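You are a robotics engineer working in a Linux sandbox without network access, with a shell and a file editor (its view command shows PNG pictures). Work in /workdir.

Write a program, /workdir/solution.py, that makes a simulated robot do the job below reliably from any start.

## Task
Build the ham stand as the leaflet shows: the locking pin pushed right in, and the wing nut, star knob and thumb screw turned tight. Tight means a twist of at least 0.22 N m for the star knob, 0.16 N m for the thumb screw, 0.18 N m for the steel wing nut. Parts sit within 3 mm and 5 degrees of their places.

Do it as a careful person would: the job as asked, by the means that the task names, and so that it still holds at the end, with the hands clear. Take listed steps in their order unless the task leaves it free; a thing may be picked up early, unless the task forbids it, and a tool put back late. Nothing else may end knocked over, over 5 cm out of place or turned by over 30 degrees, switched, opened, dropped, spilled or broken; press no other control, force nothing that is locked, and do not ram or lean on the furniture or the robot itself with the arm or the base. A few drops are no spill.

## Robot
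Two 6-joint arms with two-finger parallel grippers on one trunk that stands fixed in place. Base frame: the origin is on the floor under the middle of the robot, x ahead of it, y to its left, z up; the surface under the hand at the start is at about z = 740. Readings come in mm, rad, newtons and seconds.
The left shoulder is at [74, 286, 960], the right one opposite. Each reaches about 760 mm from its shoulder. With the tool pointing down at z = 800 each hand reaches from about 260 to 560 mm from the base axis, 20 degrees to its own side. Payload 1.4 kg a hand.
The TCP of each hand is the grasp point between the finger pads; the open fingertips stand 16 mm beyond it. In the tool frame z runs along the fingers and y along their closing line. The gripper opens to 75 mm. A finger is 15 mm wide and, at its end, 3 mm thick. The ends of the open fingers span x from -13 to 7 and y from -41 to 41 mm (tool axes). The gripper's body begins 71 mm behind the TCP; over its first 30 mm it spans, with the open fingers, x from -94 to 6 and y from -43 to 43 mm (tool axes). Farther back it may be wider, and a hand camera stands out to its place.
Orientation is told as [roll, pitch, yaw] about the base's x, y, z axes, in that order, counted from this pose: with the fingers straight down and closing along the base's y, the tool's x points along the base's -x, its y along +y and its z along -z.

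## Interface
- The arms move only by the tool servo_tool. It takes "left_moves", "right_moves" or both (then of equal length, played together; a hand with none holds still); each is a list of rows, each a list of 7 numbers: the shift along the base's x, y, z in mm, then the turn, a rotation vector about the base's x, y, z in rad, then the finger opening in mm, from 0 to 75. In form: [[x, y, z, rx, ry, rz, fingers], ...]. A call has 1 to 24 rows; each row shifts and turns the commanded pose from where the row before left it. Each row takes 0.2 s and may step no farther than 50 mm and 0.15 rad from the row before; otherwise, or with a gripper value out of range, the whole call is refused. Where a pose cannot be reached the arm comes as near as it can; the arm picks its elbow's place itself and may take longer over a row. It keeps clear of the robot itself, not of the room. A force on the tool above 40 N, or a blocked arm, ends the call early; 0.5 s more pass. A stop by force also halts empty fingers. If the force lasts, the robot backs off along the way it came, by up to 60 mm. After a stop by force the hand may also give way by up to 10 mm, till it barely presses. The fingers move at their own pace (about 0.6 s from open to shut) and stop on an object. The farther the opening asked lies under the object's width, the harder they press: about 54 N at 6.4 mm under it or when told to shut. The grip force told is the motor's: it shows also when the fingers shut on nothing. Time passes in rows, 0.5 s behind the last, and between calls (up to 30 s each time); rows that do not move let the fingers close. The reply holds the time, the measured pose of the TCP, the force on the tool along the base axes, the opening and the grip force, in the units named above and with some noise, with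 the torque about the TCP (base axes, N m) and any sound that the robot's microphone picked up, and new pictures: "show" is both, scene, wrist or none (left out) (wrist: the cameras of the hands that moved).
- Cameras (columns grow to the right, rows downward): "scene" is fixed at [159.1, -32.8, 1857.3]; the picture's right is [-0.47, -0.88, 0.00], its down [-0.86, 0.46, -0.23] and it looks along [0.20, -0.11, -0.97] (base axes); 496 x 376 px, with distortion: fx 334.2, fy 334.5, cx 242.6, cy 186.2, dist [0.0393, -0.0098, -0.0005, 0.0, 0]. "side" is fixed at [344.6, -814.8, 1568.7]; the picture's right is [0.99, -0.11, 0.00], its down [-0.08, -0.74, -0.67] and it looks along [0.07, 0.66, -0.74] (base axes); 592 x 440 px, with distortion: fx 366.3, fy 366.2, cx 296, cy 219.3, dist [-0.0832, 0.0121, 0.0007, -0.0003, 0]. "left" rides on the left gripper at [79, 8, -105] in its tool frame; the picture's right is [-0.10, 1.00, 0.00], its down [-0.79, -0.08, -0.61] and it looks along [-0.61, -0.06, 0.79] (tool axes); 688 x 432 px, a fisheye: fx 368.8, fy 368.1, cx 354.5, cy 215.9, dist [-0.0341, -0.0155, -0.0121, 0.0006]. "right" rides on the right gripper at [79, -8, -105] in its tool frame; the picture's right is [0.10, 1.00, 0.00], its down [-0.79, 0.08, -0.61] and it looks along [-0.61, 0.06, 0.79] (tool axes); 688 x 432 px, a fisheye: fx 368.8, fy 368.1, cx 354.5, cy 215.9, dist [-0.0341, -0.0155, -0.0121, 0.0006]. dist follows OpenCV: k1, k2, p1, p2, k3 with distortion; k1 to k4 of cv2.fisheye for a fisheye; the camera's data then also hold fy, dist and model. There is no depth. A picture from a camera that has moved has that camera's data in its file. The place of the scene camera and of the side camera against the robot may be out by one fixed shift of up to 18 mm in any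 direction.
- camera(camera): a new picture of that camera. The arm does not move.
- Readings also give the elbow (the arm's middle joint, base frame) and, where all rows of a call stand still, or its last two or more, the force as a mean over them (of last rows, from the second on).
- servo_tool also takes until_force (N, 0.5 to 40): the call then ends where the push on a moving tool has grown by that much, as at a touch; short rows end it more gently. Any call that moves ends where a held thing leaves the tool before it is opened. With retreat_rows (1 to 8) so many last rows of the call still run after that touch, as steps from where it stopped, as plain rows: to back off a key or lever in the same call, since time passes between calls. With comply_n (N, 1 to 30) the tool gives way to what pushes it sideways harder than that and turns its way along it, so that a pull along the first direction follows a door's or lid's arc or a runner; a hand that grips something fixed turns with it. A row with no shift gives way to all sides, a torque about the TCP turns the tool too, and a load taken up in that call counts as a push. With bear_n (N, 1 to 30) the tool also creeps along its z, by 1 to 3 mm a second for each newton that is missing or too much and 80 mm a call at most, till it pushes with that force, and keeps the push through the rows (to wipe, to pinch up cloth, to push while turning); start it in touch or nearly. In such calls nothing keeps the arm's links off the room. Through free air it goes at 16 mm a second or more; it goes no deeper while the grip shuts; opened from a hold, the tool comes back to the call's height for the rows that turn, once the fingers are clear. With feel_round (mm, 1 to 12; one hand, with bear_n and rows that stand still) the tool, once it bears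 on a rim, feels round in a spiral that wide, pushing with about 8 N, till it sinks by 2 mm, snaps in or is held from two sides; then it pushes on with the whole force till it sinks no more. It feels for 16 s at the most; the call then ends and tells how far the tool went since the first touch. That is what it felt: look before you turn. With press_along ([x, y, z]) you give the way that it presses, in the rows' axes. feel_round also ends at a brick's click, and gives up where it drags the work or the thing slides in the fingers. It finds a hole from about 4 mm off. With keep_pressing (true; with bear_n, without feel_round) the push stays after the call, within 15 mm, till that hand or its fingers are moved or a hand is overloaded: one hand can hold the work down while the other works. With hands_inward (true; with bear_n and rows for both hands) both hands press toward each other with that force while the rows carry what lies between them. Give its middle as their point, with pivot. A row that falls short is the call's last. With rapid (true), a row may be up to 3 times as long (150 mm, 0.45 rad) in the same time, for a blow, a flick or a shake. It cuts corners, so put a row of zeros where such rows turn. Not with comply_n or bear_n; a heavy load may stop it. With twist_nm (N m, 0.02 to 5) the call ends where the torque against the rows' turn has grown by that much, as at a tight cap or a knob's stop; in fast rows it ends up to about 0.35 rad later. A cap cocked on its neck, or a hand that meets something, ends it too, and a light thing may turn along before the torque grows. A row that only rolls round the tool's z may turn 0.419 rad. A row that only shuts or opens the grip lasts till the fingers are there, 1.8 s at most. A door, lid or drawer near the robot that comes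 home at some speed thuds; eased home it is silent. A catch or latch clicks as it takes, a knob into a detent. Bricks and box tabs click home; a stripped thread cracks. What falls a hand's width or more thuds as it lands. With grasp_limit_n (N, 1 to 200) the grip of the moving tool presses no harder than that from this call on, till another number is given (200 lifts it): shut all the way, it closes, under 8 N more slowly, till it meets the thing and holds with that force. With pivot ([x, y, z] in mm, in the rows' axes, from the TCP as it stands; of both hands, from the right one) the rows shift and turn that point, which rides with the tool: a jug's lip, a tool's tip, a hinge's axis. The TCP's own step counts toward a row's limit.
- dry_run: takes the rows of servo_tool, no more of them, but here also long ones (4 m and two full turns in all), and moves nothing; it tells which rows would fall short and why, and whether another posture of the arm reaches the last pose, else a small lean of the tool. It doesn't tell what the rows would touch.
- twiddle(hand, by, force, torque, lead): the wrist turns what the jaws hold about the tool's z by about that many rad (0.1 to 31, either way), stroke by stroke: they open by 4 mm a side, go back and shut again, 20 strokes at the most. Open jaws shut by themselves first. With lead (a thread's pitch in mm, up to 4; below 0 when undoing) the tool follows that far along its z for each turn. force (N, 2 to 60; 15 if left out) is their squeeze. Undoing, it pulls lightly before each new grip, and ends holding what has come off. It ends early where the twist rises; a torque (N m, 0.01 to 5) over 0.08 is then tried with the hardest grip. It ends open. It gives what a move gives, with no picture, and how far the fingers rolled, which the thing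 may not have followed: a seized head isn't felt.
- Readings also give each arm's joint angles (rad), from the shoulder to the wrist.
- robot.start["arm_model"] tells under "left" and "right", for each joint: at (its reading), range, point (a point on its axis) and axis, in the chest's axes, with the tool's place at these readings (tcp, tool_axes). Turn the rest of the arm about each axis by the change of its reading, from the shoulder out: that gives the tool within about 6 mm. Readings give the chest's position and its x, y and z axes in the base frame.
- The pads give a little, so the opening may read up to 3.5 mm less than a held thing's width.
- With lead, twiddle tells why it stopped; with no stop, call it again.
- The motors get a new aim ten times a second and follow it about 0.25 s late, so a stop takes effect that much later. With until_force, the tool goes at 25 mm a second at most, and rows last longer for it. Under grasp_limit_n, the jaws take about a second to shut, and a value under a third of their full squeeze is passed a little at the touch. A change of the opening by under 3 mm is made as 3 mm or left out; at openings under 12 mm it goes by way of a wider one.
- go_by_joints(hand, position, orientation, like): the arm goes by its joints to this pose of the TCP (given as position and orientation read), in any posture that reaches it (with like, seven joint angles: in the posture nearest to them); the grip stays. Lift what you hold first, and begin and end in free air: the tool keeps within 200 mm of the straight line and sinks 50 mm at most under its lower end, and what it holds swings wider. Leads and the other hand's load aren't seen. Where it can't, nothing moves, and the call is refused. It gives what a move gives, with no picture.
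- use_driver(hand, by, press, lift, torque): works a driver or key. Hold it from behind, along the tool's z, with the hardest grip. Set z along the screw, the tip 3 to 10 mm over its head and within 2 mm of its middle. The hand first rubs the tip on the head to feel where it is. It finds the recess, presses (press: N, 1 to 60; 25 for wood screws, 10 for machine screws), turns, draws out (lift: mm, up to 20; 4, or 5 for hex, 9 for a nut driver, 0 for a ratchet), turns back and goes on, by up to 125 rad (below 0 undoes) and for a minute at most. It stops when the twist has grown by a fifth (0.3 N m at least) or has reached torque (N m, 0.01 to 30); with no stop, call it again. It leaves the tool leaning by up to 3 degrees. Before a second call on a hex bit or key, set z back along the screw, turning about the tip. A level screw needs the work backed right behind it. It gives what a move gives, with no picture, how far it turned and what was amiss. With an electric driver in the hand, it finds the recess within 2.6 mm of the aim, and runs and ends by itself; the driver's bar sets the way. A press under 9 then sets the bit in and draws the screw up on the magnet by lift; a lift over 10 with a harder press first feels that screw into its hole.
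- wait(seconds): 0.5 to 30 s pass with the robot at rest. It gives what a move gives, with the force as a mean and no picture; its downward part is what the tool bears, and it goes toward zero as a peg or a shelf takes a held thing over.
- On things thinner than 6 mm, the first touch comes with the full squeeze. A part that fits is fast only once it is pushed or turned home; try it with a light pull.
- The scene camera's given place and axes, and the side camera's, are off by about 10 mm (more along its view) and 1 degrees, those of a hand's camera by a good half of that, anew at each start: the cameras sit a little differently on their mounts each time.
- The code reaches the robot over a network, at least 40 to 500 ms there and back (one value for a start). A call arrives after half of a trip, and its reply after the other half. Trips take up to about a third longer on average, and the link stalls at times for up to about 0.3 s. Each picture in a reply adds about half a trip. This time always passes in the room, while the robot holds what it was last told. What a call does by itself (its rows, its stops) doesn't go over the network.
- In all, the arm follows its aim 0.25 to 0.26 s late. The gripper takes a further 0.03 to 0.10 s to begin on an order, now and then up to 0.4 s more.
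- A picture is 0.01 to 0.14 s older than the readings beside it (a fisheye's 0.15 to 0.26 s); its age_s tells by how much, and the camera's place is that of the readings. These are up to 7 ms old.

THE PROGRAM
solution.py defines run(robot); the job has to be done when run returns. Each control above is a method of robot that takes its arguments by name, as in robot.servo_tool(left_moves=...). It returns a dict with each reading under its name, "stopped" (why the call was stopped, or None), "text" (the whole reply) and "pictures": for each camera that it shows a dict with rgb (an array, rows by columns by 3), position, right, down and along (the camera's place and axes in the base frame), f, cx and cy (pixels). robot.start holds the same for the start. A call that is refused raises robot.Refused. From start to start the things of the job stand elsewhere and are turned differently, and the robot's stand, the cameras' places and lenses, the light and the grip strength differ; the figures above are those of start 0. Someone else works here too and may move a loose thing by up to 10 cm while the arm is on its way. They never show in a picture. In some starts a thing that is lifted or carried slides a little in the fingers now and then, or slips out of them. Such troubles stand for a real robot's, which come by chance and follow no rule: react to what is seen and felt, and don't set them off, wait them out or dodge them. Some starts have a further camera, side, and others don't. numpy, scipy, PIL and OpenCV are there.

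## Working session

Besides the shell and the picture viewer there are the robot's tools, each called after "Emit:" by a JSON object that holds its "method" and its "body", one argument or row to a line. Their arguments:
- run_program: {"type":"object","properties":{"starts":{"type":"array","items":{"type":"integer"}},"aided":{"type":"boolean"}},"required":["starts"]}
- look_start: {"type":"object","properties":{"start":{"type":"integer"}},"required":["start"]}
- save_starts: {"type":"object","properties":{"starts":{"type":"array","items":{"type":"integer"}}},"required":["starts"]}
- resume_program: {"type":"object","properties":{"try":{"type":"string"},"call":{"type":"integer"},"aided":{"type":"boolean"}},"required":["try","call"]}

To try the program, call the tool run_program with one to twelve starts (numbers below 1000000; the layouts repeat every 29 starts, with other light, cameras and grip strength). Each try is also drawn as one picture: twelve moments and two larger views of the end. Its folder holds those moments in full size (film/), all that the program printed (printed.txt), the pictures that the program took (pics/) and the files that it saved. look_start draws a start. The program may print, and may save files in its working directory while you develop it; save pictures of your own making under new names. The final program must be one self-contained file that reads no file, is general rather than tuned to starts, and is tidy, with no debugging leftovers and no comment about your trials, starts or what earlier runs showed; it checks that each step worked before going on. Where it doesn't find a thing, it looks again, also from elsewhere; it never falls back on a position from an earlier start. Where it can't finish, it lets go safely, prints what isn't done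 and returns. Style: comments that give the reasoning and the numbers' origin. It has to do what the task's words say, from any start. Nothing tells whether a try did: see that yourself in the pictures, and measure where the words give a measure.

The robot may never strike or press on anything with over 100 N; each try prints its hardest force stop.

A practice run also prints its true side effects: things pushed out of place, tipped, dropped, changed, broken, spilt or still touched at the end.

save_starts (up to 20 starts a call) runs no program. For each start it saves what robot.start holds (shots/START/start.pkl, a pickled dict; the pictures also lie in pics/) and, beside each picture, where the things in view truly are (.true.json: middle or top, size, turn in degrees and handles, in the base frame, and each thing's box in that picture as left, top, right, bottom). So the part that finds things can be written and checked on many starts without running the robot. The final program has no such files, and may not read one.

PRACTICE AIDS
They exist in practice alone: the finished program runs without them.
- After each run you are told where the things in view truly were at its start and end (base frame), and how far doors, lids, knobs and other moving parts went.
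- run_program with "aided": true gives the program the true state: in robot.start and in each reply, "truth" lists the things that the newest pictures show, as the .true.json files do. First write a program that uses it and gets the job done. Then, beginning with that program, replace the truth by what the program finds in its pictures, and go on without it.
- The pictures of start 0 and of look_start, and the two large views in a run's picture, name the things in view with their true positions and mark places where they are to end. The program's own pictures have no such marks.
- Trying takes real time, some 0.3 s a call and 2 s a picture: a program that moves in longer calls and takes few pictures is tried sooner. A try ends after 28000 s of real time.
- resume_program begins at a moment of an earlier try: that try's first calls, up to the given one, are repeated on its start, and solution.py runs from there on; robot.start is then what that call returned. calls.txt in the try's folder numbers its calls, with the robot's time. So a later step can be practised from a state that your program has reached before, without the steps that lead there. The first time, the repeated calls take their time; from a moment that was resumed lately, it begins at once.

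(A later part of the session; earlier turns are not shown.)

```bash
cd /workdir; cat src/c_vision.py src/d_belief.py
```

```text
# ------------------------------------------------------------------ pictures

class View:
    """A hand camera's picture with its fisheye lens. The camera's frame is right, down, along."""

    def __init__(self, picture):
        self.rgb = np.asarray(picture["rgb"])
        self.size = np.array(self.rgb.shape[1::-1])
        self.focal = np.array([picture["f"], picture["fy"]])
        self.centre = np.array([picture["cx"], picture["cy"]])
        self.dist = np.asarray(picture["dist"], float)
        axes = np.column_stack([picture[name] for name in ("right", "down", "along")])
        self.told = pose(picture["position"], Rotation.from_matrix(axes).as_matrix())
        # In logarithms a shadow shifts the first channel only, and a colour
        # cast adds a constant; the 12 keeps the grain of dark parts small.
        r, g, b = np.moveaxis(np.log(self.rgb.astype(np.float32) + 12), 2, 0)
        self.channels = cv2.GaussianBlur(np.dstack([(r + g + b) / 3, r - g, g - b]), (0, 0), 0.6)

    def project(self, points):
        x, y, z = np.moveaxis(points, -1, 0)
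        k, radius = self.dist, np.hypot(x, y) + 1e-9
        angle = np.arctan2(radius, z)
        a2 = np.minimum(angle, 1.15) ** 2
        scale = angle * (1 + a2 * (k[0] + a2 * (k[1] + a2 * (k[2] + a2 * k[3])))) / radius
        return np.stack([x * scale, y * scale], axis=-1) * self.focal + self.centre

    def inside(self, pixels, margin=4):
        # The lens's circle ends about 355 px from the middle.
        return (((pixels > margin) & (pixels < self.size - 1 - margin)).all(axis=-1)
                & (np.linalg.norm(pixels - self.centre, axis=-1) < 345))


def sample(image, pixels):
    pixels = pixels.astype(np.float32)
    return cv2.remap(image, pixels[..., 0], pixels[..., 1], cv2.INTER_LINEAR,
                     borderMode=cv2.BORDER_REPLICATE)


class Edges:
    """A model's visible edges in one view, and the picture's contrast across them."""

    STEP = 0.5  # px between samples across an edge

    def __init__(self, view, model, seen, others, reach):
        eye = inv(seen)[:3, 3]
        index = model.outline(eye)
        points = apply(seen, model.points[index])
        keep = view.inside(view.project(points))
        for other, other_seen, grow in others:
            back = inv(other_seen)
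            keep[keep] = ~other.hides(back[:3, 3], apply(back, points[keep]), grow)
        self.index, points = index[keep], points[keep]
        self.view, self.points = view, model.points[self.index]
        self.pixels = view.project(points)
        along = view.project(points + 0.1 * model.tangents[self.index] @ seen[:3, :3].T) - self.pixels
        # A point stands for as many pixels of edge as it covers, up to the
        # 5 px over which its contrast is averaged.
        self.weight = np.minimum(10 * np.linalg.norm(along, axis=1) * model.length[self.index], 5) / 5
        along = unit(along)
        self.normals = along @ [[0, 1], [-1, 0]]
        self.offsets = np.arange(-reach - 2, reach + 2.1, self.STEP)
        self.contrast = np.zeros((len(points), len(self.offsets)), np.float32)
        if len(points):
            line = self.pixels[:, None] + self.offsets[:, None] * self.normals[:, None]
            colour = sum(sample(view.channels, line + s * along[:, None]) for s in (-2, -1, 0, 1, 2)) / 5
            step = (colour[:, 4:] - colour[:, :-4]) * np.float32([1, 2.5, 1.5])
            self.contrast[:, 2:-2] = np.linalg.norm(step, axis=2)

    def shift(self, seen):
        """How far each point moves across its edge when the model is seen at this pose."""
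        return ((self.view.project(apply(seen, self.points)) - self.pixels) * self.normals).sum(axis=1)


def peaks(contrast, offsets):
    """Offsets and strengths (0 to 1) of the contrast's maxima along each line."""
    a, b, c = contrast[:, :-2], contrast[:, 1:-1], contrast[:, 2:]
    top = (b > a) & (b >= c)
    place = offsets[1:-1] + Edges.STEP * 0.5 * (a - c) / np.minimum(a - 2 * b + c, -1e-6) * top
    # Grain and wood figure give steps of about 0.05; true edges mostly over 0.15.
    return place, np.where(top, b ** 2 / (b ** 2 + 0.12 ** 2), 0)


def search(slopes, place, strength, weight, mean, reach, rng):
    """The state, in units of its prior, that lays the most points on edges."""
    grid = np.arange(-reach, reach + 0.1, 0.5)
    hits = np.zeros((len(place), len(grid)), np.float32)
    rows, columns = np.nonzero(strength)
    cells = np.round((place[rows, columns] + reach) * 2).astype(int).clip(0, len(grid) - 1)
    hits[rows, cells] = strength[rows, columns]
    hits[:, [0, -1]] = 0
    some = rng.permutation(len(place))[:250]
    hits, slopes, weight = hits[some], slopes[some], weight[some] * len(place) / len(some)
    states, spread = mean[None], 1.0
    for width in np.geomspace(max(reach / 8, 1), 0.8, 5):
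        field = hits
        for k in range(1, int(4 * width) + 1):
            near = cv2.dilate(hits, np.ones((1, 2 * k + 1), np.uint8))
            field = np.maximum(field, near * np.float32(np.exp(-0.5 * (k / 2 / width) ** 2)))
        steps = rng.standard_normal((800, len(mean))) * spread
        if len(states) > 1:
            # Stay within a few widths in the picture, but roam where the picture says little.
            values, axes = np.linalg.eigh(slopes.T @ slopes / len(slopes))
            steps = steps * np.minimum(1, 1.2 * width / spread / np.sqrt(values.clip(1e-9))) @ axes.T
        states = np.vstack([states, states[rng.integers(len(states), size=len(steps))] + steps])
        cells = (np.float32(2 * states) @ np.float32(slopes.T) + (2 * reach + 0.5)).clip(0, len(grid) - 1).astype(np.int32)
        score = field.ravel()[cells + np.arange(len(slopes), dtype=np.int32) * len(grid)] @ weight - 1.0 * ((states - mean) ** 2).sum(axis=1)
        states, spread = states[np.argsort(-score)[:25]], spread * 0.7
    return states[0]


class Fit:
    """Fits a model's pose in one view to the edges, starting from a guess.

    prior is the covariance of the guess, as a twist in the model's frame;
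    others lists what may hide the model, as (model, pose in the camera, margin).
    """

    def __init__(self, view, model, guess, prior, others):
        root = np.linalg.cholesky(prior)
        state, rng = np.zeros(6), np.random.default_rng(0)
        self.twist, self.covariance, self.seen = np.zeros(6), prior, guess
        self.count = self.score = self.support = self.evidence = self.surprise = 0.0
        # The search reaches three times as far as the guess is unsure.
        edges = Edges(view, model, guess, others, 0)
        if edges.weight.sum() < 3:
            return
        spread = 10 * np.percentile(np.linalg.norm([edges.shift(guess @ from_twist(0.1 * axis)) for axis in root.T], axis=0), 75)
        reaches = [reach for reach in (min(round(3 * spread), 45), 10) if 6 < reach <= 3 * spread + 1]
        for stage, reach in enumerate(reaches + [5, 4]):
            edges = Edges(view, model, guess @ from_twist(root @ state), others, reach)
            if edges.weight.sum() < 3:
                return
            slopes = np.column_stack([100 * edges.shift(guess @ from_twist(root @ (state + 0.01 * axis)))
                                      for axis in np.eye(6)])
            place, strength = peaks(edges.contrast, edges.offsets)
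            step = np.zeros(6)
            if stage < max(len(reaches), 1) and spread > 1:
                step = search(slopes, place, strength, edges.weight, -state, reach, rng)
            for width in (1.5, 1.2, 1.0, 0.8, 0.7, 0.6, 0.6, 0.6):
                miss = place - (slopes @ step)[:, None]
                chance = strength * np.exp(-0.5 * (miss / width) ** 2)
                total = chance.sum(axis=1)
                miss = (chance * miss).sum(axis=1) / (total + 1e-9)
                # Neighbouring points share their errors, so each counts as 1 px of noise.
                trust = edges.weight * total ** 2 / (total + 0.1) / np.maximum(total, 0.5)
                information = slopes.T @ (slopes * trust[:, None]) + np.eye(6)
                step = step + np.linalg.solve(information, slopes.T @ (trust * miss) - state - step)
            state = state + step
        self.twist, self.covariance = root @ state, root @ np.linalg.inv(information) @ root.T
        self.seen, self.surprise = guess @ from_twist(self.twist), float(state @ state)
        self.count, self.score = float(edges.weight.sum()), float(edges.weight @ chance.max(axis=1))
        self.support = self.score / self.count
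        # A wrong pose still finds edges under about a third of its points.
        self.evidence = self.score - 0.35 * self.count - 0.5 * self.surprise


# ------------------------------------------------------------------ what is believed
# The arms' errors, the cameras' mounts and the poses of all things share one
# Kalman filter, so that a picture of one thing also corrects the rest.

class Belief:
    def __init__(self):
        self.covariance, self.members = np.zeros((0, 0)), []

    def join(self, member, sigma):
        start = len(self.covariance)
        self.covariance = block_diag(self.covariance, np.diag(np.square(sigma)))
        self.members.append(member)
        return slice(start, len(self.covariance))

    def predict(self, slopes):
        return slopes @ self.covariance @ slopes.T

    def learn(self, slopes, prior, mean, covariance):
        """A quantity that depends on the state went from (0, prior) to (mean, covariance)."""
        gain = np.linalg.solve(prior, slopes @ self.covariance).T
        self.covariance -= gain @ (prior - covariance) @ gain.T
        self.covariance = (self.covariance + self.covariance.T) / 2
        for member in self.members:
            member.correct((gain @ mean)[member.slot])

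    def fade(self, slot, keep, noise):
        """Scales some errors by keep and adds noise (a covariance) to them."""
        self.covariance[slot] *= np.reshape(keep, (-1, 1))
        self.covariance[:, slot] *= keep
        self.covariance[slot, slot] += noise


class Frame:
    """An uncertain pose, given in its parent's frame (None: the base frame)."""

    def __init__(self, belief, parent, local, sigma):
        self.belief, self.parent, self.local = belief, parent, local
        self.slot = belief.join(self, sigma)

    @property
    def pose(self):
        return self.parent.pose @ self.local if self.parent else self.local

    def slopes(self):
        """How the state's errors move this frame, as a twist in its own axes."""
        out = np.zeros((6, len(self.belief.covariance)))
        out[:, self.slot] = np.eye(6)
        return out + adjoint(inv(self.local)) @ self.parent.slopes() if self.parent else out

    def slopes_in(self, other):
        return self.slopes() - adjoint(inv(self.pose) @ other.pose) @ other.slopes()

    def correct(self, step):
        self.local = self.local @ from_twist(step)

    def blur(self, sigma, about=None, keep=1.0):
        """Makes the pose less sure, by a spread that is given in the frame about."""
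        root = np.diag(sigma) if about is None else adjoint(inv(self.pose) @ about) * sigma
        self.belief.fade(self.slot, keep, root @ root.T)

    def put(self, parent, where, sigma, about=None):
        """Forgets the old pose; where is given in the base frame."""
        self.parent, self.local = parent, inv(parent.pose) @ where if parent else where
        self.blur(sigma, about, keep=0.0)


class Thing(Frame):
    def __init__(self, table, kind):
        super().__init__(table.belief, table, np.eye(4), np.ones(6))
        self.table, self.kind, self.model = table, kind, kind.model
        self.lost, self.unseen = True, 0

    @property
    def middle(self):
        return apply(self.pose, self.model.middle)

    @property
    def doubt(self):
        """By how many mm it may be off on its parent."""
        lever = np.diag([1, 1, 1] + [self.model.radius] * 3) @ adjoint(pose(-self.model.middle))
        return np.sqrt(np.trace(lever @ self.belief.covariance[self.slot, self.slot] @ lever.T))

    def nudge(self, scale=1.0):
        """Allows for what may befall it: to slide and swing between the pads, to slide on the table, to rock on its host."""
        size, middle = self.model.radius, pose(self.middle)
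        if self.parent is self.table:
            shift = 3 + size / 50
            self.blur(scale * np.array([shift, shift, 0.5, 0.5 / size, 0.5 / size, shift / size]), middle)
        elif isinstance(self.parent, Thing):
            self.blur(scale * np.array([1, 1, 1, 0.03, 0.03, max(0.03, 2 / size)]))
        else:
            self.blur(scale * np.array([4, 0.15, 4, 0.02, 0.2, 0.02]), self.parent.pose @ pose(8 * Z))

    def jolt(self):
        """It was pushed at: it may have rocked in its play, and so may all that it stands on."""
        if isinstance(self.parent, Thing):
            self.blur([0.05, 0.05, 0.05, 0.005, 0.005, 0.004])
            self.parent.jolt()
        else:
            self.nudge(0.08)

    def lose(self):
        """It has fallen; till it is found it is taken to lie under where it was."""
        rest = (self.kind.rests + self.kind.perches)[0]
        self.lay(shifted(rest, (self.middle - apply(rest, self.model.middle)) * (1, 1, 0)), 30, 0.5)
        self.lost = True

    def lay(self, where, shift, turn):
        """It lies on the table, so its height is known; a small thing may lie askew, a big one can't."""
        tilt, self.lost = min(40 / self.model.radius ** 2, 0.06), False
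        self.put(self.table, where, [shift, shift, 0.5, tilt, tilt, turn], pose(apply(where, self.model.middle)))
```

```bash
cd /workdir; cat src/e_arm.py
```

```text
# ------------------------------------------------------------------ the arms
# Link lengths and joint ranges are those of robot.start["arm_model"]. The
# third of the seven joint readings never moves and is left out.

LOWER = np.array([-2.583, -1.535, 0.035, -1.535, 0.035, -2.059])
UPPER = np.array([3.019, 2.059, 3.054, 1.535, 3.106, 2.059])
TOOL_DOWN = np.diag([-1.0, 1.0, -1.0])
UPPER_ARM, FOREARM, FOREARM_BEND = 264.0, np.hypot(245, 60), np.arctan2(60, 245)
WRIST_DROP, WRIST_IN_TOOL = 74.0, np.array([-44, 0, -166.3])
OPEN = 75.0


def about_axis(axis, angle):
    return Rotation.from_rotvec(np.reshape(angle, (-1, 1)) * axis).as_matrix().reshape(*np.shape(angle), 3, 3)


def forward(side, joints):
    """Tool poses, and the shoulder, elbow, two wrist points and wrist motor, for any stack of joint angles."""
    q1, q2, q3, q4, q5, q6 = np.moveaxis(joints, -1, 0)
    yaw, fore, hand = -side * q1, q2 + q3 - np.pi / 2 - FOREARM_BEND, q2 + q3 + q4 - np.pi
    out = np.cumsum([20 + 0 * q1, UPPER_ARM * np.sin(q2), FOREARM * np.cos(fore),
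                     -WRIST_DROP * np.sin(hand), 72 * np.cos(hand)], axis=0)
    up = np.cumsum([960 + 0 * q1, UPPER_ARM * np.cos(q2), -FOREARM * np.sin(fore),
                    -WRIST_DROP * np.cos(hand), -72 * np.sin(hand)], axis=0)
    points = np.moveaxis(np.stack([60 + out * np.cos(yaw), 300 * side + out * np.sin(yaw), up], axis=-1), 0, -2)
    tools = np.zeros((*np.shape(q1), 4, 4))
    tools[..., :3, :3] = (about_axis(Z, yaw) @ about_axis(Y, hand) @ about_axis(X, side * (q5 - np.pi / 2))
                          @ about_axis(Z, side * q6) @ TOOL_DOWN)
    tools[..., :3, 3] = points[..., 3, :] - tools[..., :3, :3] @ WRIST_IN_TOOL
    tools[..., 3, 3] = 1
    return tools, points


def inverse(side, tools):
    """Joint angles for any stack of tool poses, and their room to the nearest limit (below 0: out of reach)."""
    wrist = tools[..., :3, 3] + tools[..., :3, :3] @ WRIST_IN_TOOL - (60, 300 * side, 960)
    yaw = np.arctan2(wrist[..., 1], wrist[..., 0])
    cos, sin = np.cos(yaw)[..., None], np.sin(yaw)[..., None]
    x, y, z = np.moveaxis(tools[..., :3, :3] @ TOOL_DOWN, -2, 0)
    x, y = cos * x + sin * y, cos * y - sin * x
    hand = np.arctan2(x[..., 2], z[..., 2])
    out = np.hypot(wrist[..., 0], wrist[..., 1]) - 20 + WRIST_DROP * np.sin(hand)
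    up = wrist[..., 2] + WRIST_DROP * np.cos(hand)
    fold = (out ** 2 + up ** 2 - UPPER_ARM ** 2 - FOREARM ** 2) / (2 * UPPER_ARM * FOREARM)
    elbow = np.arccos(fold.clip(-1, 1))
    q2 = np.arctan2(out, up) - np.arctan2(FOREARM * np.sin(elbow), UPPER_ARM + FOREARM * np.cos(elbow))
    q3 = elbow + FOREARM_BEND
    joints = np.stack([-side * yaw, q2, q3, wrap(hand + np.pi - q2 - q3),
                       np.pi / 2 - side * np.arcsin(y[..., 2].clip(-1, 1)),
                       side * np.arctan2(y[..., 0], y[..., 1])], axis=-1)
    # A nearly straight elbow, a wrist folded by 80 degrees and a wrist over the shoulder count as limits too.
    return joints, np.min([np.minimum(joints - LOWER, UPPER - joints).min(axis=-1), 2 * (0.95 - fold),
                           1.4 - abs(joints[..., 4] - np.pi / 2), wrist[..., 0] / 200 - 0.1], axis=0)


def jacobian(side, joints):
    """The tool's twist in its own axes for a turn of each joint."""
    tools = forward(side, joints + np.vstack([np.zeros(6), 1e-5 * np.eye(6)]))[0]
    change = inv(tools[0]) @ tools[1:] / 1e-5
    return np.vstack([change[:, :3, 3].T, change[:, 2, 1], change[:, 0, 2], change[:, 1, 0]])


def gravity(side, joints):
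    """Torque of the arm's weight on each joint in N m, from rough link masses."""
    tools, points = forward(side, joints + np.vstack([np.zeros(6), 1e-5 * np.eye(6)]))
    energy = points[..., 2] @ [0, 1.25, 0.7, 0.6, 0] + 0.7 * apply(tools, [(-40, 0, -90)])[:, 0, 2]
    return -9.81e-3 * (energy[1:] - energy[0]) / 1e-5


def tool_pose(place, yaw=0.0, pitch=0.0):
    """The fingers point down, then lean forward by pitch; then all turns about the vertical."""
    return pose(place, rot(yaw * Z) @ rot(-pitch * Y) @ TOOL_DOWN)


class Friction:
    """How far each motor trails its command: an offset from load and drift, and friction either way.

    A small Kalman filter per joint learns the offset and the friction's scale.
    """

    # From slow test moves, in rad: the lag at no load and per N m, and its scatter from move to move.
    IDLE = np.array([6.5, 4, 4, 11, 11, 11]) / 1000
    PER_LOAD = np.array([0, 2.3, 2.8, 6, 12, 0]) / 1000
    SCATTER = np.array([2, 1.8, 2.8, 3.3, 2.2, 2]) / 1000

    def __init__(self, side):
        self.side = side
        self.state, self.doubt = np.tile([0.0, 1.0], (6, 1)), np.tile(np.diag([0.005, 0.2]) ** 2, (6, 1, 1))

    def slopes(self, motors, way):
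        return np.column_stack([np.ones(6), way * (self.IDLE + self.PER_LOAD * abs(gravity(self.side, motors)))])

    def lag(self, motors, way=np.zeros(6)):
        """How far the command must lead motors that go this way (-1, 1; 0 leaves them at ease)."""
        return (self.slopes(motors, way) * self.state).sum(axis=1)

    def blur(self, amount):
        self.doubt += (self.SCATTER[:, None, None] * np.diag([1, 0]) + np.diag([0, 0.005])) ** 2 * amount

    def learn(self, motors, way, lag):
        slopes = self.slopes(motors, way)
        spread = np.einsum("jab,jb->ja", self.doubt, slopes)
        gain = spread * (abs(way) / ((slopes * spread).sum(axis=1) + self.SCATTER ** 2))[:, None]
        self.state += gain * (lag - self.lag(motors, way)).clip(-0.03, 0.03)[:, None]
        self.doubt -= gain[:, :, None] * spread[:, None]


class Arm:
    """One arm, steered by the true angles of its links.

    A link stands off its motor by a zero error, by the gear's play and by
    sag; these are learnt from pictures. A motor stands off its command by
    friction; that is learnt from the readings.
    """

    # Half the play in rad, from slow test moves.
    PLAY = np.array([3.1, 1.5, 0.5, 2.2, 5.2, 8.5]) / 1000
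    # N m per rad, from pressing on the table.
    STIFFNESS = np.array([80, 80, 80, 10, 10, 10])
    # What the model leaves unexplained; it changes as a joint moves.
    WOBBLE = np.array([1.5, 1.5, 2, 3, 4, 4]) / 1000

    def __init__(self, robot, belief, name):
        self.robot, self.belief, self.name = robot, belief, name
        self.side = side = 1 if name == "left" else -1
        self.errors = np.concatenate([np.zeros(6), self.PLAY, np.zeros(12)])
        self.slot = belief.join(self, np.concatenate([
            [0.03] * 6, 0.4 * self.PLAY + 0.0005, [1e-6, 0.001, 0.002, 0.01, 0.01, 1e-6], self.WOBBLE]))
        # The camera's place as told; its true mount is off by some mm, most along its view.
        along = unit(np.array([-0.6094, -0.0599 * side, 0.7906]))
        down = unit(np.cross(along, [-0.0978 * side, 0.9952, 0]))
        self.told_mount = pose((79, 7.85 * side, -104.85), np.column_stack([np.cross(down, along), down, along]))
        self.camera = Frame(belief, self, self.told_mount, [3.5, 3.5, 7, 0.008, 0.008, 0.008])
        self.slack = np.zeros(6)        # where each link is within its play, -1 to 1
        self.friction = Friction(side)
        self.held, self.grip, self.order = None, None, OPEN
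        self.motors = self.read_motors(robot.start)
        self.read(robot.start)
        self.anchor()

    # -- where it is

    def read_motors(self, reply):
        axes = Rotation.from_euler("xyz", reply[self.name + "_orientation"]).as_matrix() @ TOOL_DOWN
        by_pose = inverse(self.side, pose(reply[self.name + "_position"], axes))[0]
        # Both kinds of reading carry some 0.5 mrad of noise.
        return (by_pose + np.delete(reply[self.name + "_joint angles"], 2)) / 2

    def read(self, reply):
        self.opening = reply[self.name + "_opening"]
        self.force, self.torque = np.array(reply[self.name + "_ft_force"]), np.array(reply[self.name + "_torque"])
        self.track(self.read_motors(reply))

    def track(self, motors):
        """Takes up a move of the motors: the play first, then the links follow."""
        step, self.motors = motors - self.motors, motors
        self.slack = (self.slack - step / self.errors[6:12].clip(0.0005)).clip(-1, 1)
        keep = np.exp(-abs(step) / 0.4 - np.minimum(abs(step) / 0.03, 0.2))
        self.shake(keep, np.sqrt(1 - keep ** 2))

    def shake(self, keep=0, spread=1):
        """Keeps a share of the wobble and adds some that is new."""
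        self.belief.fade(slice(self.slot.stop - 6, self.slot.stop), keep, np.diag((spread * self.WOBBLE) ** 2))
        self.errors[-6:] *= keep

    def features(self, motors, slack):
        return np.hstack([np.eye(6), np.diag(slack), np.diag(gravity(self.side, motors)), np.eye(6)])

    @property
    def joints(self):
        return self.motors + self.features(self.motors, self.slack) @ self.errors

    @property
    def pose(self):
        return forward(self.side, self.joints)[0]

    @property
    def load(self):
        return self.held and (self.held.kind, self.held.local)

    def slopes(self):
        out = np.zeros((6, len(self.belief.covariance)))
        out[:, self.slot] = jacobian(self.side, self.joints) @ self.features(self.motors, self.slack)
        return out

    def correct(self, step):
        self.errors += step

    def solve(self, tools):
        """Link angles for tool poses, and the room that they leave the motors."""
        joints, room = inverse(self.side, tools)
        motors = joints - self.errors[:6]
        return joints, np.minimum(room, np.minimum(motors - LOWER, UPPER - motors).min(axis=-1))

    # -- moving it

    def anchor(self):
        """Rows only add to the command, which is unknown at the start and after a stop. A move by joints sets it outright."""
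        self.command, tool = self.motors, forward(self.side, self.motors)[0]
        angles = Rotation.from_matrix(tool[:3, :3] @ TOOL_DOWN).as_euler("xyz")
        try:
            self.read(self.robot.go_by_joints(hand=self.name, position=tool[:3, 3].tolist(), orientation=angles.tolist(),
                                              like=np.insert(self.motors, 2, 0).tolist()))
        except self.robot.Refused:
            note('anchor refused')
            self.friction.blur(50)

    def send(self, commands, opening=None, **options):
        """Plays motor commands, a row each unless the step is too long. Returns why it stopped, if it did."""
        self.order = self.order if opening is None else opening
        steps = [self.command]
        for command in commands:
            command = command.clip(LOWER + 0.003, UPPER - 0.003)
            distance, angle = apart(*forward(self.side, np.array([steps[-1], command]))[0])
            count = int(max(distance / 42, angle / 0.125, abs(command - steps[-1]).max() / 0.125)) + 1
            steps += list(np.linspace(steps[-1], command, count + 1)[1:])
        for first in range(0, len(steps) - 1, 24):
            part = np.array(steps[first:first + 25])
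            tools = forward(self.side, part)[0]
            rows = [[*(b[:3, 3] - a[:3, 3]), *rotvec(b[:3, :3] @ a[:3, :3].T), self.order]
                    for a, b in zip(tools, tools[1:])]
            reply = self.robot.servo_tool(**{self.name + "_moves": np.array(rows).tolist()}, **options)
            stopped = reply["stopped"] or next((name for name in reply if "out of reach" in name), None)
            if not stopped:
                for command in part[1:-1]:  # the way the motors took decides where the play lies
                    low, high = (command - self.friction.lag(command, way) for way in (1, -1))
                    if ((self.motors < low - 0.02) | (self.motors > high + 0.02)).any():
                        self.track(self.motors.clip(low - 0.02, high + 0.02))
            self.read(reply)
            self.command, self.reply = part[-1], reply
            if stopped:
                self.read(self.robot.wait(seconds=0.5))
                self.anchor()
            self.feel()
            if stopped:
                return stopped
        return None

    def feel(self):
        """The fingers tell whether what they held is still there."""
        thing = self.held
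        if thing and not self.grip.holds(min(self.opening, self.grip.width)):
            if self.opening < 0.5:
                self.held = None
                thing.lose()
                raise Trouble(f"the {thing.kind.name} has slipped out of the hand")
            self.grip = Grasp(self.grip.tool, self.opening, self.grip.depth, self.grip.opening - self.opening)
            raise Trouble(f"the {thing.kind.name} has shifted in the hand")

    def commands(self, path):
        """Motor commands that take the links through these angles, and the way each motor goes last."""
        out, way, here = [], np.zeros(6), self.joints
        motors, slack = self.motors, self.slack
        for joints in path:
            moving = abs(joints - here) > 0.0003
            turn = np.where(moving, np.sign(joints - here), way)
            slack = np.where(moving, -turn, slack)
            if (turn != way).any() and not out:  # take up the friction first, so that all joints start together
                out.append(motors + self.friction.lag(motors, turn))
            way, here = turn, np.where(moving, joints, here)
            motors = np.where(moving, joints - self.features(motors, slack) @ self.errors, motors)
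            motors = np.where(moving, joints - self.features(motors, slack) @ self.errors, motors)
            out.append(motors + self.friction.lag(motors, way))
        return out, way, motors

    def levers(self, point):
        """How a point of the tool moves, along the base's axes, for a turn of each joint."""
        return self.pose[:3, :3] @ (adjoint(pose(-np.asarray(point, float))) @ jacobian(self.side, self.joints))[:3]

    def strain(self, force, point=(0, 0, 16)):
        """How far the command must lead the motors for a point of the tool to press with a force."""
        return force @ self.levers(point) / 1000 / self.STIFFNESS

    def follow(self, path, opening=None, free=True, lead=0.0, **options):
        """Moves along link angles. In free air the lag that remains is friction, and is learnt."""
        if not len(path):
            return "out of reach"
        start = self.motors
        commands, way, _ = self.commands(path)
        commands = [command + lead for command in commands]
        stopped = self.send(commands + commands[-1:], opening, **options)
        self.friction.blur(0.15 + 8 * norm(self.motors - start))
        if free and not stopped:
            crept = np.sign(self.motors - start) * (abs(self.motors - start) > 0.004)
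            self.friction.learn(self.motors, np.where(way == 0, crept, way), self.command - self.motors)
        return stopped

    def relax(self, opening=None, rows=1, **options):
        """Sets the command where the motors are, so that they neither press nor creep."""
        return self.send([self.motors + self.friction.lag(self.motors)] * rows, opening, **options)

    def clasp(self, opening, **options):
        """Works the fingers with the arm at rest."""
        self.send([self.command] * 2, opening, **options)

    def through(self, tools):
        """Link angles through some tool poses, as far as these are in reach."""
        joints, room = self.solve(np.array(tools))
        return joints[np.minimum.accumulate(room > min(-0.01, self.solve(self.pose)[1] - 0.01))]

    def line(self, goal, step=8.0):
        """Link angles along the straight line to a tool pose."""
        start = self.pose
        distance, angle = apart(start, goal)
        count = int(max(distance / step, angle * 150 / step)) + 1
        return self.through([between(start, goal, k / count) for k in range(1, count + 1)])

    def settle(self, goal, within=0.7, point=(0, 0, 0), loose=None):
        """Brings a point of the tool within so many mm of its place at a pose near by; along loose it may miss thrice that.

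        Each joint that moves stops a little at random, so only as few of them move as it takes.
        """
        weights = np.diag([1, 1, 1, 35, 35, 35.0])
        if loose is not None:
            loose = goal[:3, :3].T @ loose
            weights[:3, :3] -= 2 / 3 * np.outer(loose, loose)
        weights = weights @ adjoint(pose(-np.asarray(point, float)))
        subsets = np.array(list(itertools.product((0, 1), repeat=6))[1:])
        for _ in range(8):
            miss = weights @ to_twist(inv(self.pose) @ goal)
            if norm(miss) < within:
                break
            slopes = weights @ jacobian(self.side, self.joints)
            steps = np.linalg.pinv(slopes * subsets[:, None]) @ miss
            scatter = (slopes ** 2).sum(axis=0) * Friction.SCATTER ** 2
            left = ((steps @ slopes.T - miss) ** 2).sum(axis=1) + subsets @ scatter
            path = np.linspace(self.joints, self.joints + steps[left.argmin()], int(norm(miss) / 8) + 2)[1:]
            if left.min() > 0.75 * miss @ miss or self.follow(path):
                break

    def wiggle(self, goal, way, radius, point):
        """Goes slowly to a pose while a point of the tool circles about the way, so that what meets a rim slips into its hole.

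        Shoulder and elbow take no part in the circles: going to and fro under their load, they would sink.
        """
        start, shares = self.pose, np.linspace(0, 1, 23)[1:]
        radii = radius * np.minimum(1, np.minimum(4 * shares, 8 * (1 - shares)))
        circles = about_axis(way, 18 * shares + np.random.uniform(0, 2 * np.pi)) @ unit(np.cross(way, (1, 2, 3))) * radii[:, None]
        slopes = (np.eye(3) - np.outer(way, way)) @ self.levers(point) * (0.5, 0, 0, 1, 1, 1)
        turns = circles @ np.linalg.solve(slopes @ slopes.T + 30 ** 2 * np.eye(3), slopes) * (0.5, 0, 0, 1, 1, 1)
        path = self.through([between(start, goal, share) for share in shares])
        self.follow(path + turns[:len(path)], free=False)

    def look(self):
        self.relax(rows=2, show="wrist")  # the picture is up to 0.26 s older than the readings
        return View(self.reply["pictures"][self.name])
```

```bash
cd /workdir; cat src/f_bench.py
```

```text
# ------------------------------------------------------------------ the bench

# Balls along an arm: shares of the five points that forward() gives, and radii.
LINK_SHARES = np.array([[1 - s, s, 0, 0, 0] for s in (0, 0.25, 0.5, 0.75)]
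                       + [[0, 1 - s, s, 0, 0] for s in np.linspace(0, 1, 6)] + [[0, 0, 0, 1, 0], [0, 0, 0, 0, 1]])
LINK_RADII = np.array([45, 38, 38, 38, 45, 45, 45, 42, 40, 40, 42, 44])


class Bench:
    """Both arms and the things on the table: seeing them, and moving among them."""

    def __init__(self, robot):
        self.belief, self.things = Belief(), {}
        self.table = Frame(self.belief, None, np.eye(4), np.zeros(6))
        # Until the table is surveyed the hands stay above its tallest part and near the robot.
        self.floor, self.area = TABLE + 190, np.array([[150, -700], [900, 520]])
        self.left, self.right = self.arms = [Arm(robot, self.belief, name) for name in ("left", "right")]
        self.rng = np.random.default_rng(0)
        for arm in self.arms:
            self.find_mount(arm, View(robot.start["pictures"][arm.name]))

    def other(self, arm):
        return self.right if arm is self.left else self.left

    def add(self, kind):
        if kind not in self.things:
            self.things[kind] = Thing(self.table, kind)
        return self.things[kind]

    def others(self, *kinds):
        """The things whose places are known, but for some."""
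        return [thing for thing in self.things.values() if not thing.lost and thing.kind not in kinds]

    # -- seeing

    def find_mount(self, arm, view):
        """The fingers in the picture tell how the camera sits on the hand."""
        seen = inv(arm.camera.local)
        slopes = -adjoint(arm.camera.local) @ arm.camera.slopes_in(arm)
        prior = self.belief.predict(slopes) + np.diag([0.3, 0.1, 0.3, 0.002, 0.002, 0.002]) ** 2
        fit = Fit(view, fingers(round(arm.opening, 1)), seen, prior, [(PALM, seen, 2)])
        if fit.support > 0.5:
            self.belief.learn(slopes, prior, fit.twist, fit.covariance)
        return fit

    def screens(self, arm, things):
        """What may hide some things from a hand's camera."""
        back = inv(arm.camera.pose)
        out = [(model, back @ hand.pose, margin) for hand, margin in ((arm, 0.8), (self.other(arm), 4))
               for model in (fingers(round(2 * hand.opening) / 2), PALM)]
        return out + [(other.model, back @ other.pose, -0.3) for other in self.others() if other not in things]

    def fit(self, arm, view, thing, screens=None, turn=np.eye(4)):
        """Fits a thing together with what sits on it at a known place."""
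        riders = [other for other in self.things.values() if other.parent is thing and other.doubt < 1.5]
        model = Group([(thing.model, np.eye(4))] + [(rider.model, rider.local) for rider in riders])
        seen = inv(arm.camera.pose) @ thing.pose @ turn
        slopes = adjoint(inv(turn)) @ thing.slopes_in(arm.camera)
        # No fit is better than the model and the lens: some 0.1 mm, and of the distance
        # 0.2 %, or as much as 0.3 mm are of the thing's size.
        middle = apply(seen, thing.model.middle)
        sight = seen[:3, :3].T @ middle
        floor = np.diag([0.1] * 3 + [0.1 / thing.model.radius] * 3) ** 2
        floor[:3, :3] += max(0.002, 0.3 / thing.model.radius) ** 2 * np.outer(sight, sight)
        carry = adjoint(pose(thing.model.middle))
        prior = self.belief.predict(slopes) + carry @ floor @ carry.T
        fit = Fit(view, model, seen, prior, screens or self.screens(arm, [thing, *riders]))
        fit.slopes, fit.prior = slopes, prior
        return fit

    def observe(self, arm, view, thing, least=None, screens=None, wary=False):
        """Corrects the belief by a thing's edges in a new picture; tells whether they were there.

        If wary, a middling fit is tried again as though the thing had been nudged and the arm were farther off.
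        """
        fit = self.fit(arm, view, thing, screens)
        if wary and fit.count > 8 and (fit.support < 0.6 or fit.surprise > 15):
            before = self.belief.covariance.copy()
            arm.shake(1, 1.5)
            thing.nudge()
            wide = self.fit(arm, view, thing, screens)
            if wide.evidence > fit.evidence + 2 + 0.02 * fit.count:
                fit = wide
            else:
                self.belief.covariance = before
        # A steel part shows a third of its edges or more, a wooden one half; a wrong pose finds about half as many.
        least = least or (0.36 if thing.kind.colour == "wood" else 0.26)
        found = fit.count > 8 and fit.support > least and fit.surprise < 40
        thing.unseen = 0 if found else thing.unseen + (fit.count > 30)  # pictures in a row that should have shown it
        if found:
            self.belief.learn(fit.slopes, fit.prior, fit.twist, fit.covariance)
        return found

    def scan(self, arm, view, wanted):
        """Observes the stand as far as it is built, which steadies the view, and then the wanted things."""
        parents, found = [thing.parent for thing in self.things.values()], {}
        stand = [thing for thing in self.things.values() if thing.kind is BOARD or thing in parents]
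        for thing in sorted({*stand, *wanted}, key=lambda thing: (thing not in stand, -thing.model.radius)):
            found[thing] = self.observe(arm, view, thing, wary=thing in wanted)
        return all(found[thing] for thing in wanted)

    # -- keeping clear

    def clearance(self, arm, joints, opening, ignore=(), load=None, others=None):
        """The least gap in mm between the arm and anything else, for a stack of joint angles.

        load is (kind, pose in the tool) of a thing in the hand; others are the other arm's angles, if not its present ones.
        """
        tools, points = forward(arm.side, joints)
        balls = hand_balls(round(opening))
        if load:
            balls = np.vstack([balls, np.pad(apply(load[1], load[0].skin), ((0, 0), (0, 1)))])
        links = LINK_SHARES @ points
        centres = np.concatenate([apply(tools, balls[:, :3]), links[:, 4:]], axis=1)
        radii = np.r_[balls[:, 3], LINK_RADII[4:] + 8]
        x, y, z = np.moveaxis(centres, -1, 0)
        # The controller keeps the hand off the robot's stand, going by the motors' angles. Dry runs
        # show what it avoids: the slab under the shoulders, the arms' feet and the pole.
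        palm = apply(forward(arm.side, joints - arm.errors[:6])[0] - tools, [(0, 0, -90)])
        u, v, w = np.moveaxis(centres + palm, -1, 0)
        gaps = np.min([z - self.floor, self.area[1, 1] - 15 - y,  # the table, and the wall on its left
                       np.maximum(u - 169, w - 862), np.maximum(np.hypot(u - 60, abs(v) - 300) - 68, w - 1000),
                       np.maximum(u - 40, abs(v) - 90)], axis=0)
        obstacles = [(thing.model, thing.pose) for thing in self.things.values() if thing not in ignore and thing is not arm.held]
        other = self.other(arm)
        if other not in ignore:
            tool, points = forward(other.side, other.joints if others is None else others)
            obstacles.append((hand_body(round(other.opening) if others is None else 60), tool))
            spans = cdist(centres.reshape(-1, 3), LINK_SHARES @ points) - LINK_RADII - 10
            gaps = np.minimum(gaps, spans.min(axis=1).reshape(gaps.shape))
        low, high = centres.min(axis=(0, 1)) - 70, centres.max(axis=(0, 1)) + 70
        exact = np.full(len(tools), np.inf)
        for model, where in obstacles:
            middle = apply(where, model.middle)
            if (middle > low - model.radius).all() and (middle < high + model.radius).all():
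                near = (x - middle[0]) ** 2 + (y - middle[1]) ** 2 + (z - middle[2]) ** 2 < (model.radius + 30 + radii) ** 2
                if near.any():
                    gap = model.gap(apply(inv(where), centres[near]))
                    gaps[near] = np.minimum(gaps[near], gap)
                    # An edge can slip between the balls, so close calls are checked against the fingers' faces.
                    for k in np.unique(np.nonzero(near)[0][gap < 7]):
                        if (gaps[k] > radii).all():
                            edges = apply(inv(tools[k]) @ where, model.points)
                            edges = edges[(abs(edges - (-30, 0, -18)) < (45, opening / 2 + 30, 42)).all(axis=1)]
                            exact[k] = fingers(round(opening)).distance(edges).min(initial=exact[k])
        # The hand must also miss its own arm, up to the middle of the forearm.
        some = np.flatnonzero(radii[:len(balls)] > 18).tolist() + list(range(0, len(balls), 12))
        own = np.linalg.norm(centres[:, some, None] - links[:, None, :8], axis=-1) - radii[some, None] - LINK_RADII[:8]
        return np.min([(gaps - radii).min(axis=1), exact - 1, own.min(axis=(1, 2)) + 10], axis=0)

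    def back_off(self, arm):
        """Takes a hand that is in touch with something 40 mm away: back along its fingers, up, or both."""
        back = -arm.pose[:3, 2]
        paths = [arm.line(shifted(arm.pose, 40 * unit(way)), 5) for way in (back, Z, back + Z, back - X)]
        arm.follow(max(paths, key=lambda path: (20 + self.clearance(arm, path, arm.opening, load=arm.load).clip(max=10)).sum()
                       if len(path) else -np.inf), free=False)

    def route(self, arm, goal, opening, room):
        """Corners of a path in joint space that keeps 20 mm off, as far as its ends allow."""
        start, load = arm.joints, arm.load
        ends = self.clearance(arm, np.array([start, goal]), opening, load=load)
        if ends[1] < room:
            raise Trouble(f"the {arm.name} arm has no room where it is to go")
        lever = np.array([450, 450, 400, 250, 180, 100])

        def length(a, b):
            return np.linalg.norm((a - b) * lever, axis=-1)

        def free(a, b):
            joints = np.linspace(a, b, int(length(a, b) / 15) + 2)[1:]
            wanted = np.minimum(margin, np.minimum(ends[0] + margin / 130 * length(joints, start),
                                                   ends[1] + margin / 130 * length(joints, goal)) - 1.5)
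            return all((self.clearance(arm, joints[k::3], opening, load=load) >= wanted[k::3]).all()
                       for k in range(min(3, len(joints))))

        trees, margin = [[[start]], [[goal]]], 20  # each node is the path from its root
        path = [start, goal] if free(start, goal) else None
        for attempt in range(400):
            if path:
                break
            margin = np.interp(attempt, (60, 250), (20, 6))
            if attempt % 2:  # ways out of a narrow end lead mostly upward
                tree = trees[attempt // 2 % 2]
                tool = forward(arm.side, tree[self.rng.integers(len(tree))][-1])[0]
                aim = arm.solve(shifted(tool, self.rng.normal(50 * Z, 30)) @ pose(turn=self.rng.normal(0, 0.12, 3)))[0]
            else:            # and so do ways round: shoulder back, elbow open
                aim = start + self.rng.uniform(-0.1, 1.1) * (goal - start)
                aim += min(0.3 + attempt / 40, 2) * self.rng.normal([0, -0.25, -0.05, 0, 0, 0], 0.25)
                aim[1:4] -= 0 if attempt % 4 else (0.05, 0.15, -0.1)
            again, room = arm.solve(forward(arm.side, aim)[0])
            if room < 0.04 or abs(again - aim).max() > 1e-6:
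                continue
            joined = []
            for tree in trees:
                for branch in sorted(tree, key=lambda nodes: length(nodes[-1], aim))[:2]:
                    if free(branch[-1], aim):
                        tree.append(branch + [aim])
                        joined.append(tree[-1])
                        break
            if len(joined) == 2:
                path = joined[0] + joined[1][-2::-1]
        if not path:
            raise Trouble(f"the {arm.name} arm finds no free way")
        for k in range(len(path) - 2, 0, -1):
            if free(path[k - 1], path[k + 1]):
                del path[k]
        return path

    def travel(self, arm, goal, opening=None, room=-2):
        """Goes by a free way to link angles, if these leave it so many mm of room."""
        for _ in range(3):
            if self.clearance(arm, arm.joints[None], arm.opening, load=arm.load)[0] < 0:
                note('back off', self.clearance(arm, arm.joints[None], arm.opening, load=arm.load))
                self.back_off(arm)
            corners = self.route(arm, goal, max(arm.opening, opening or 0), room)
            path = []
            for a, b in zip(corners, corners[1:]):
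                # Short first and last steps keep the arm from swinging wide.
                count = int(abs(b - a).max() / 0.08) + 3
                shares = np.linspace(0, 1, count + 1)[1:]
                path += list(a + (b - a) * (0.15 * shares + 0.85 * shares ** 2 * (3 - 2 * shares))[:, None])
            if not arm.follow(path, opening) and abs(arm.joints - goal).max() < 0.06:
                return
            arm.relax()
        raise Trouble(f"the {arm.name} arm is stopped on its way")
```

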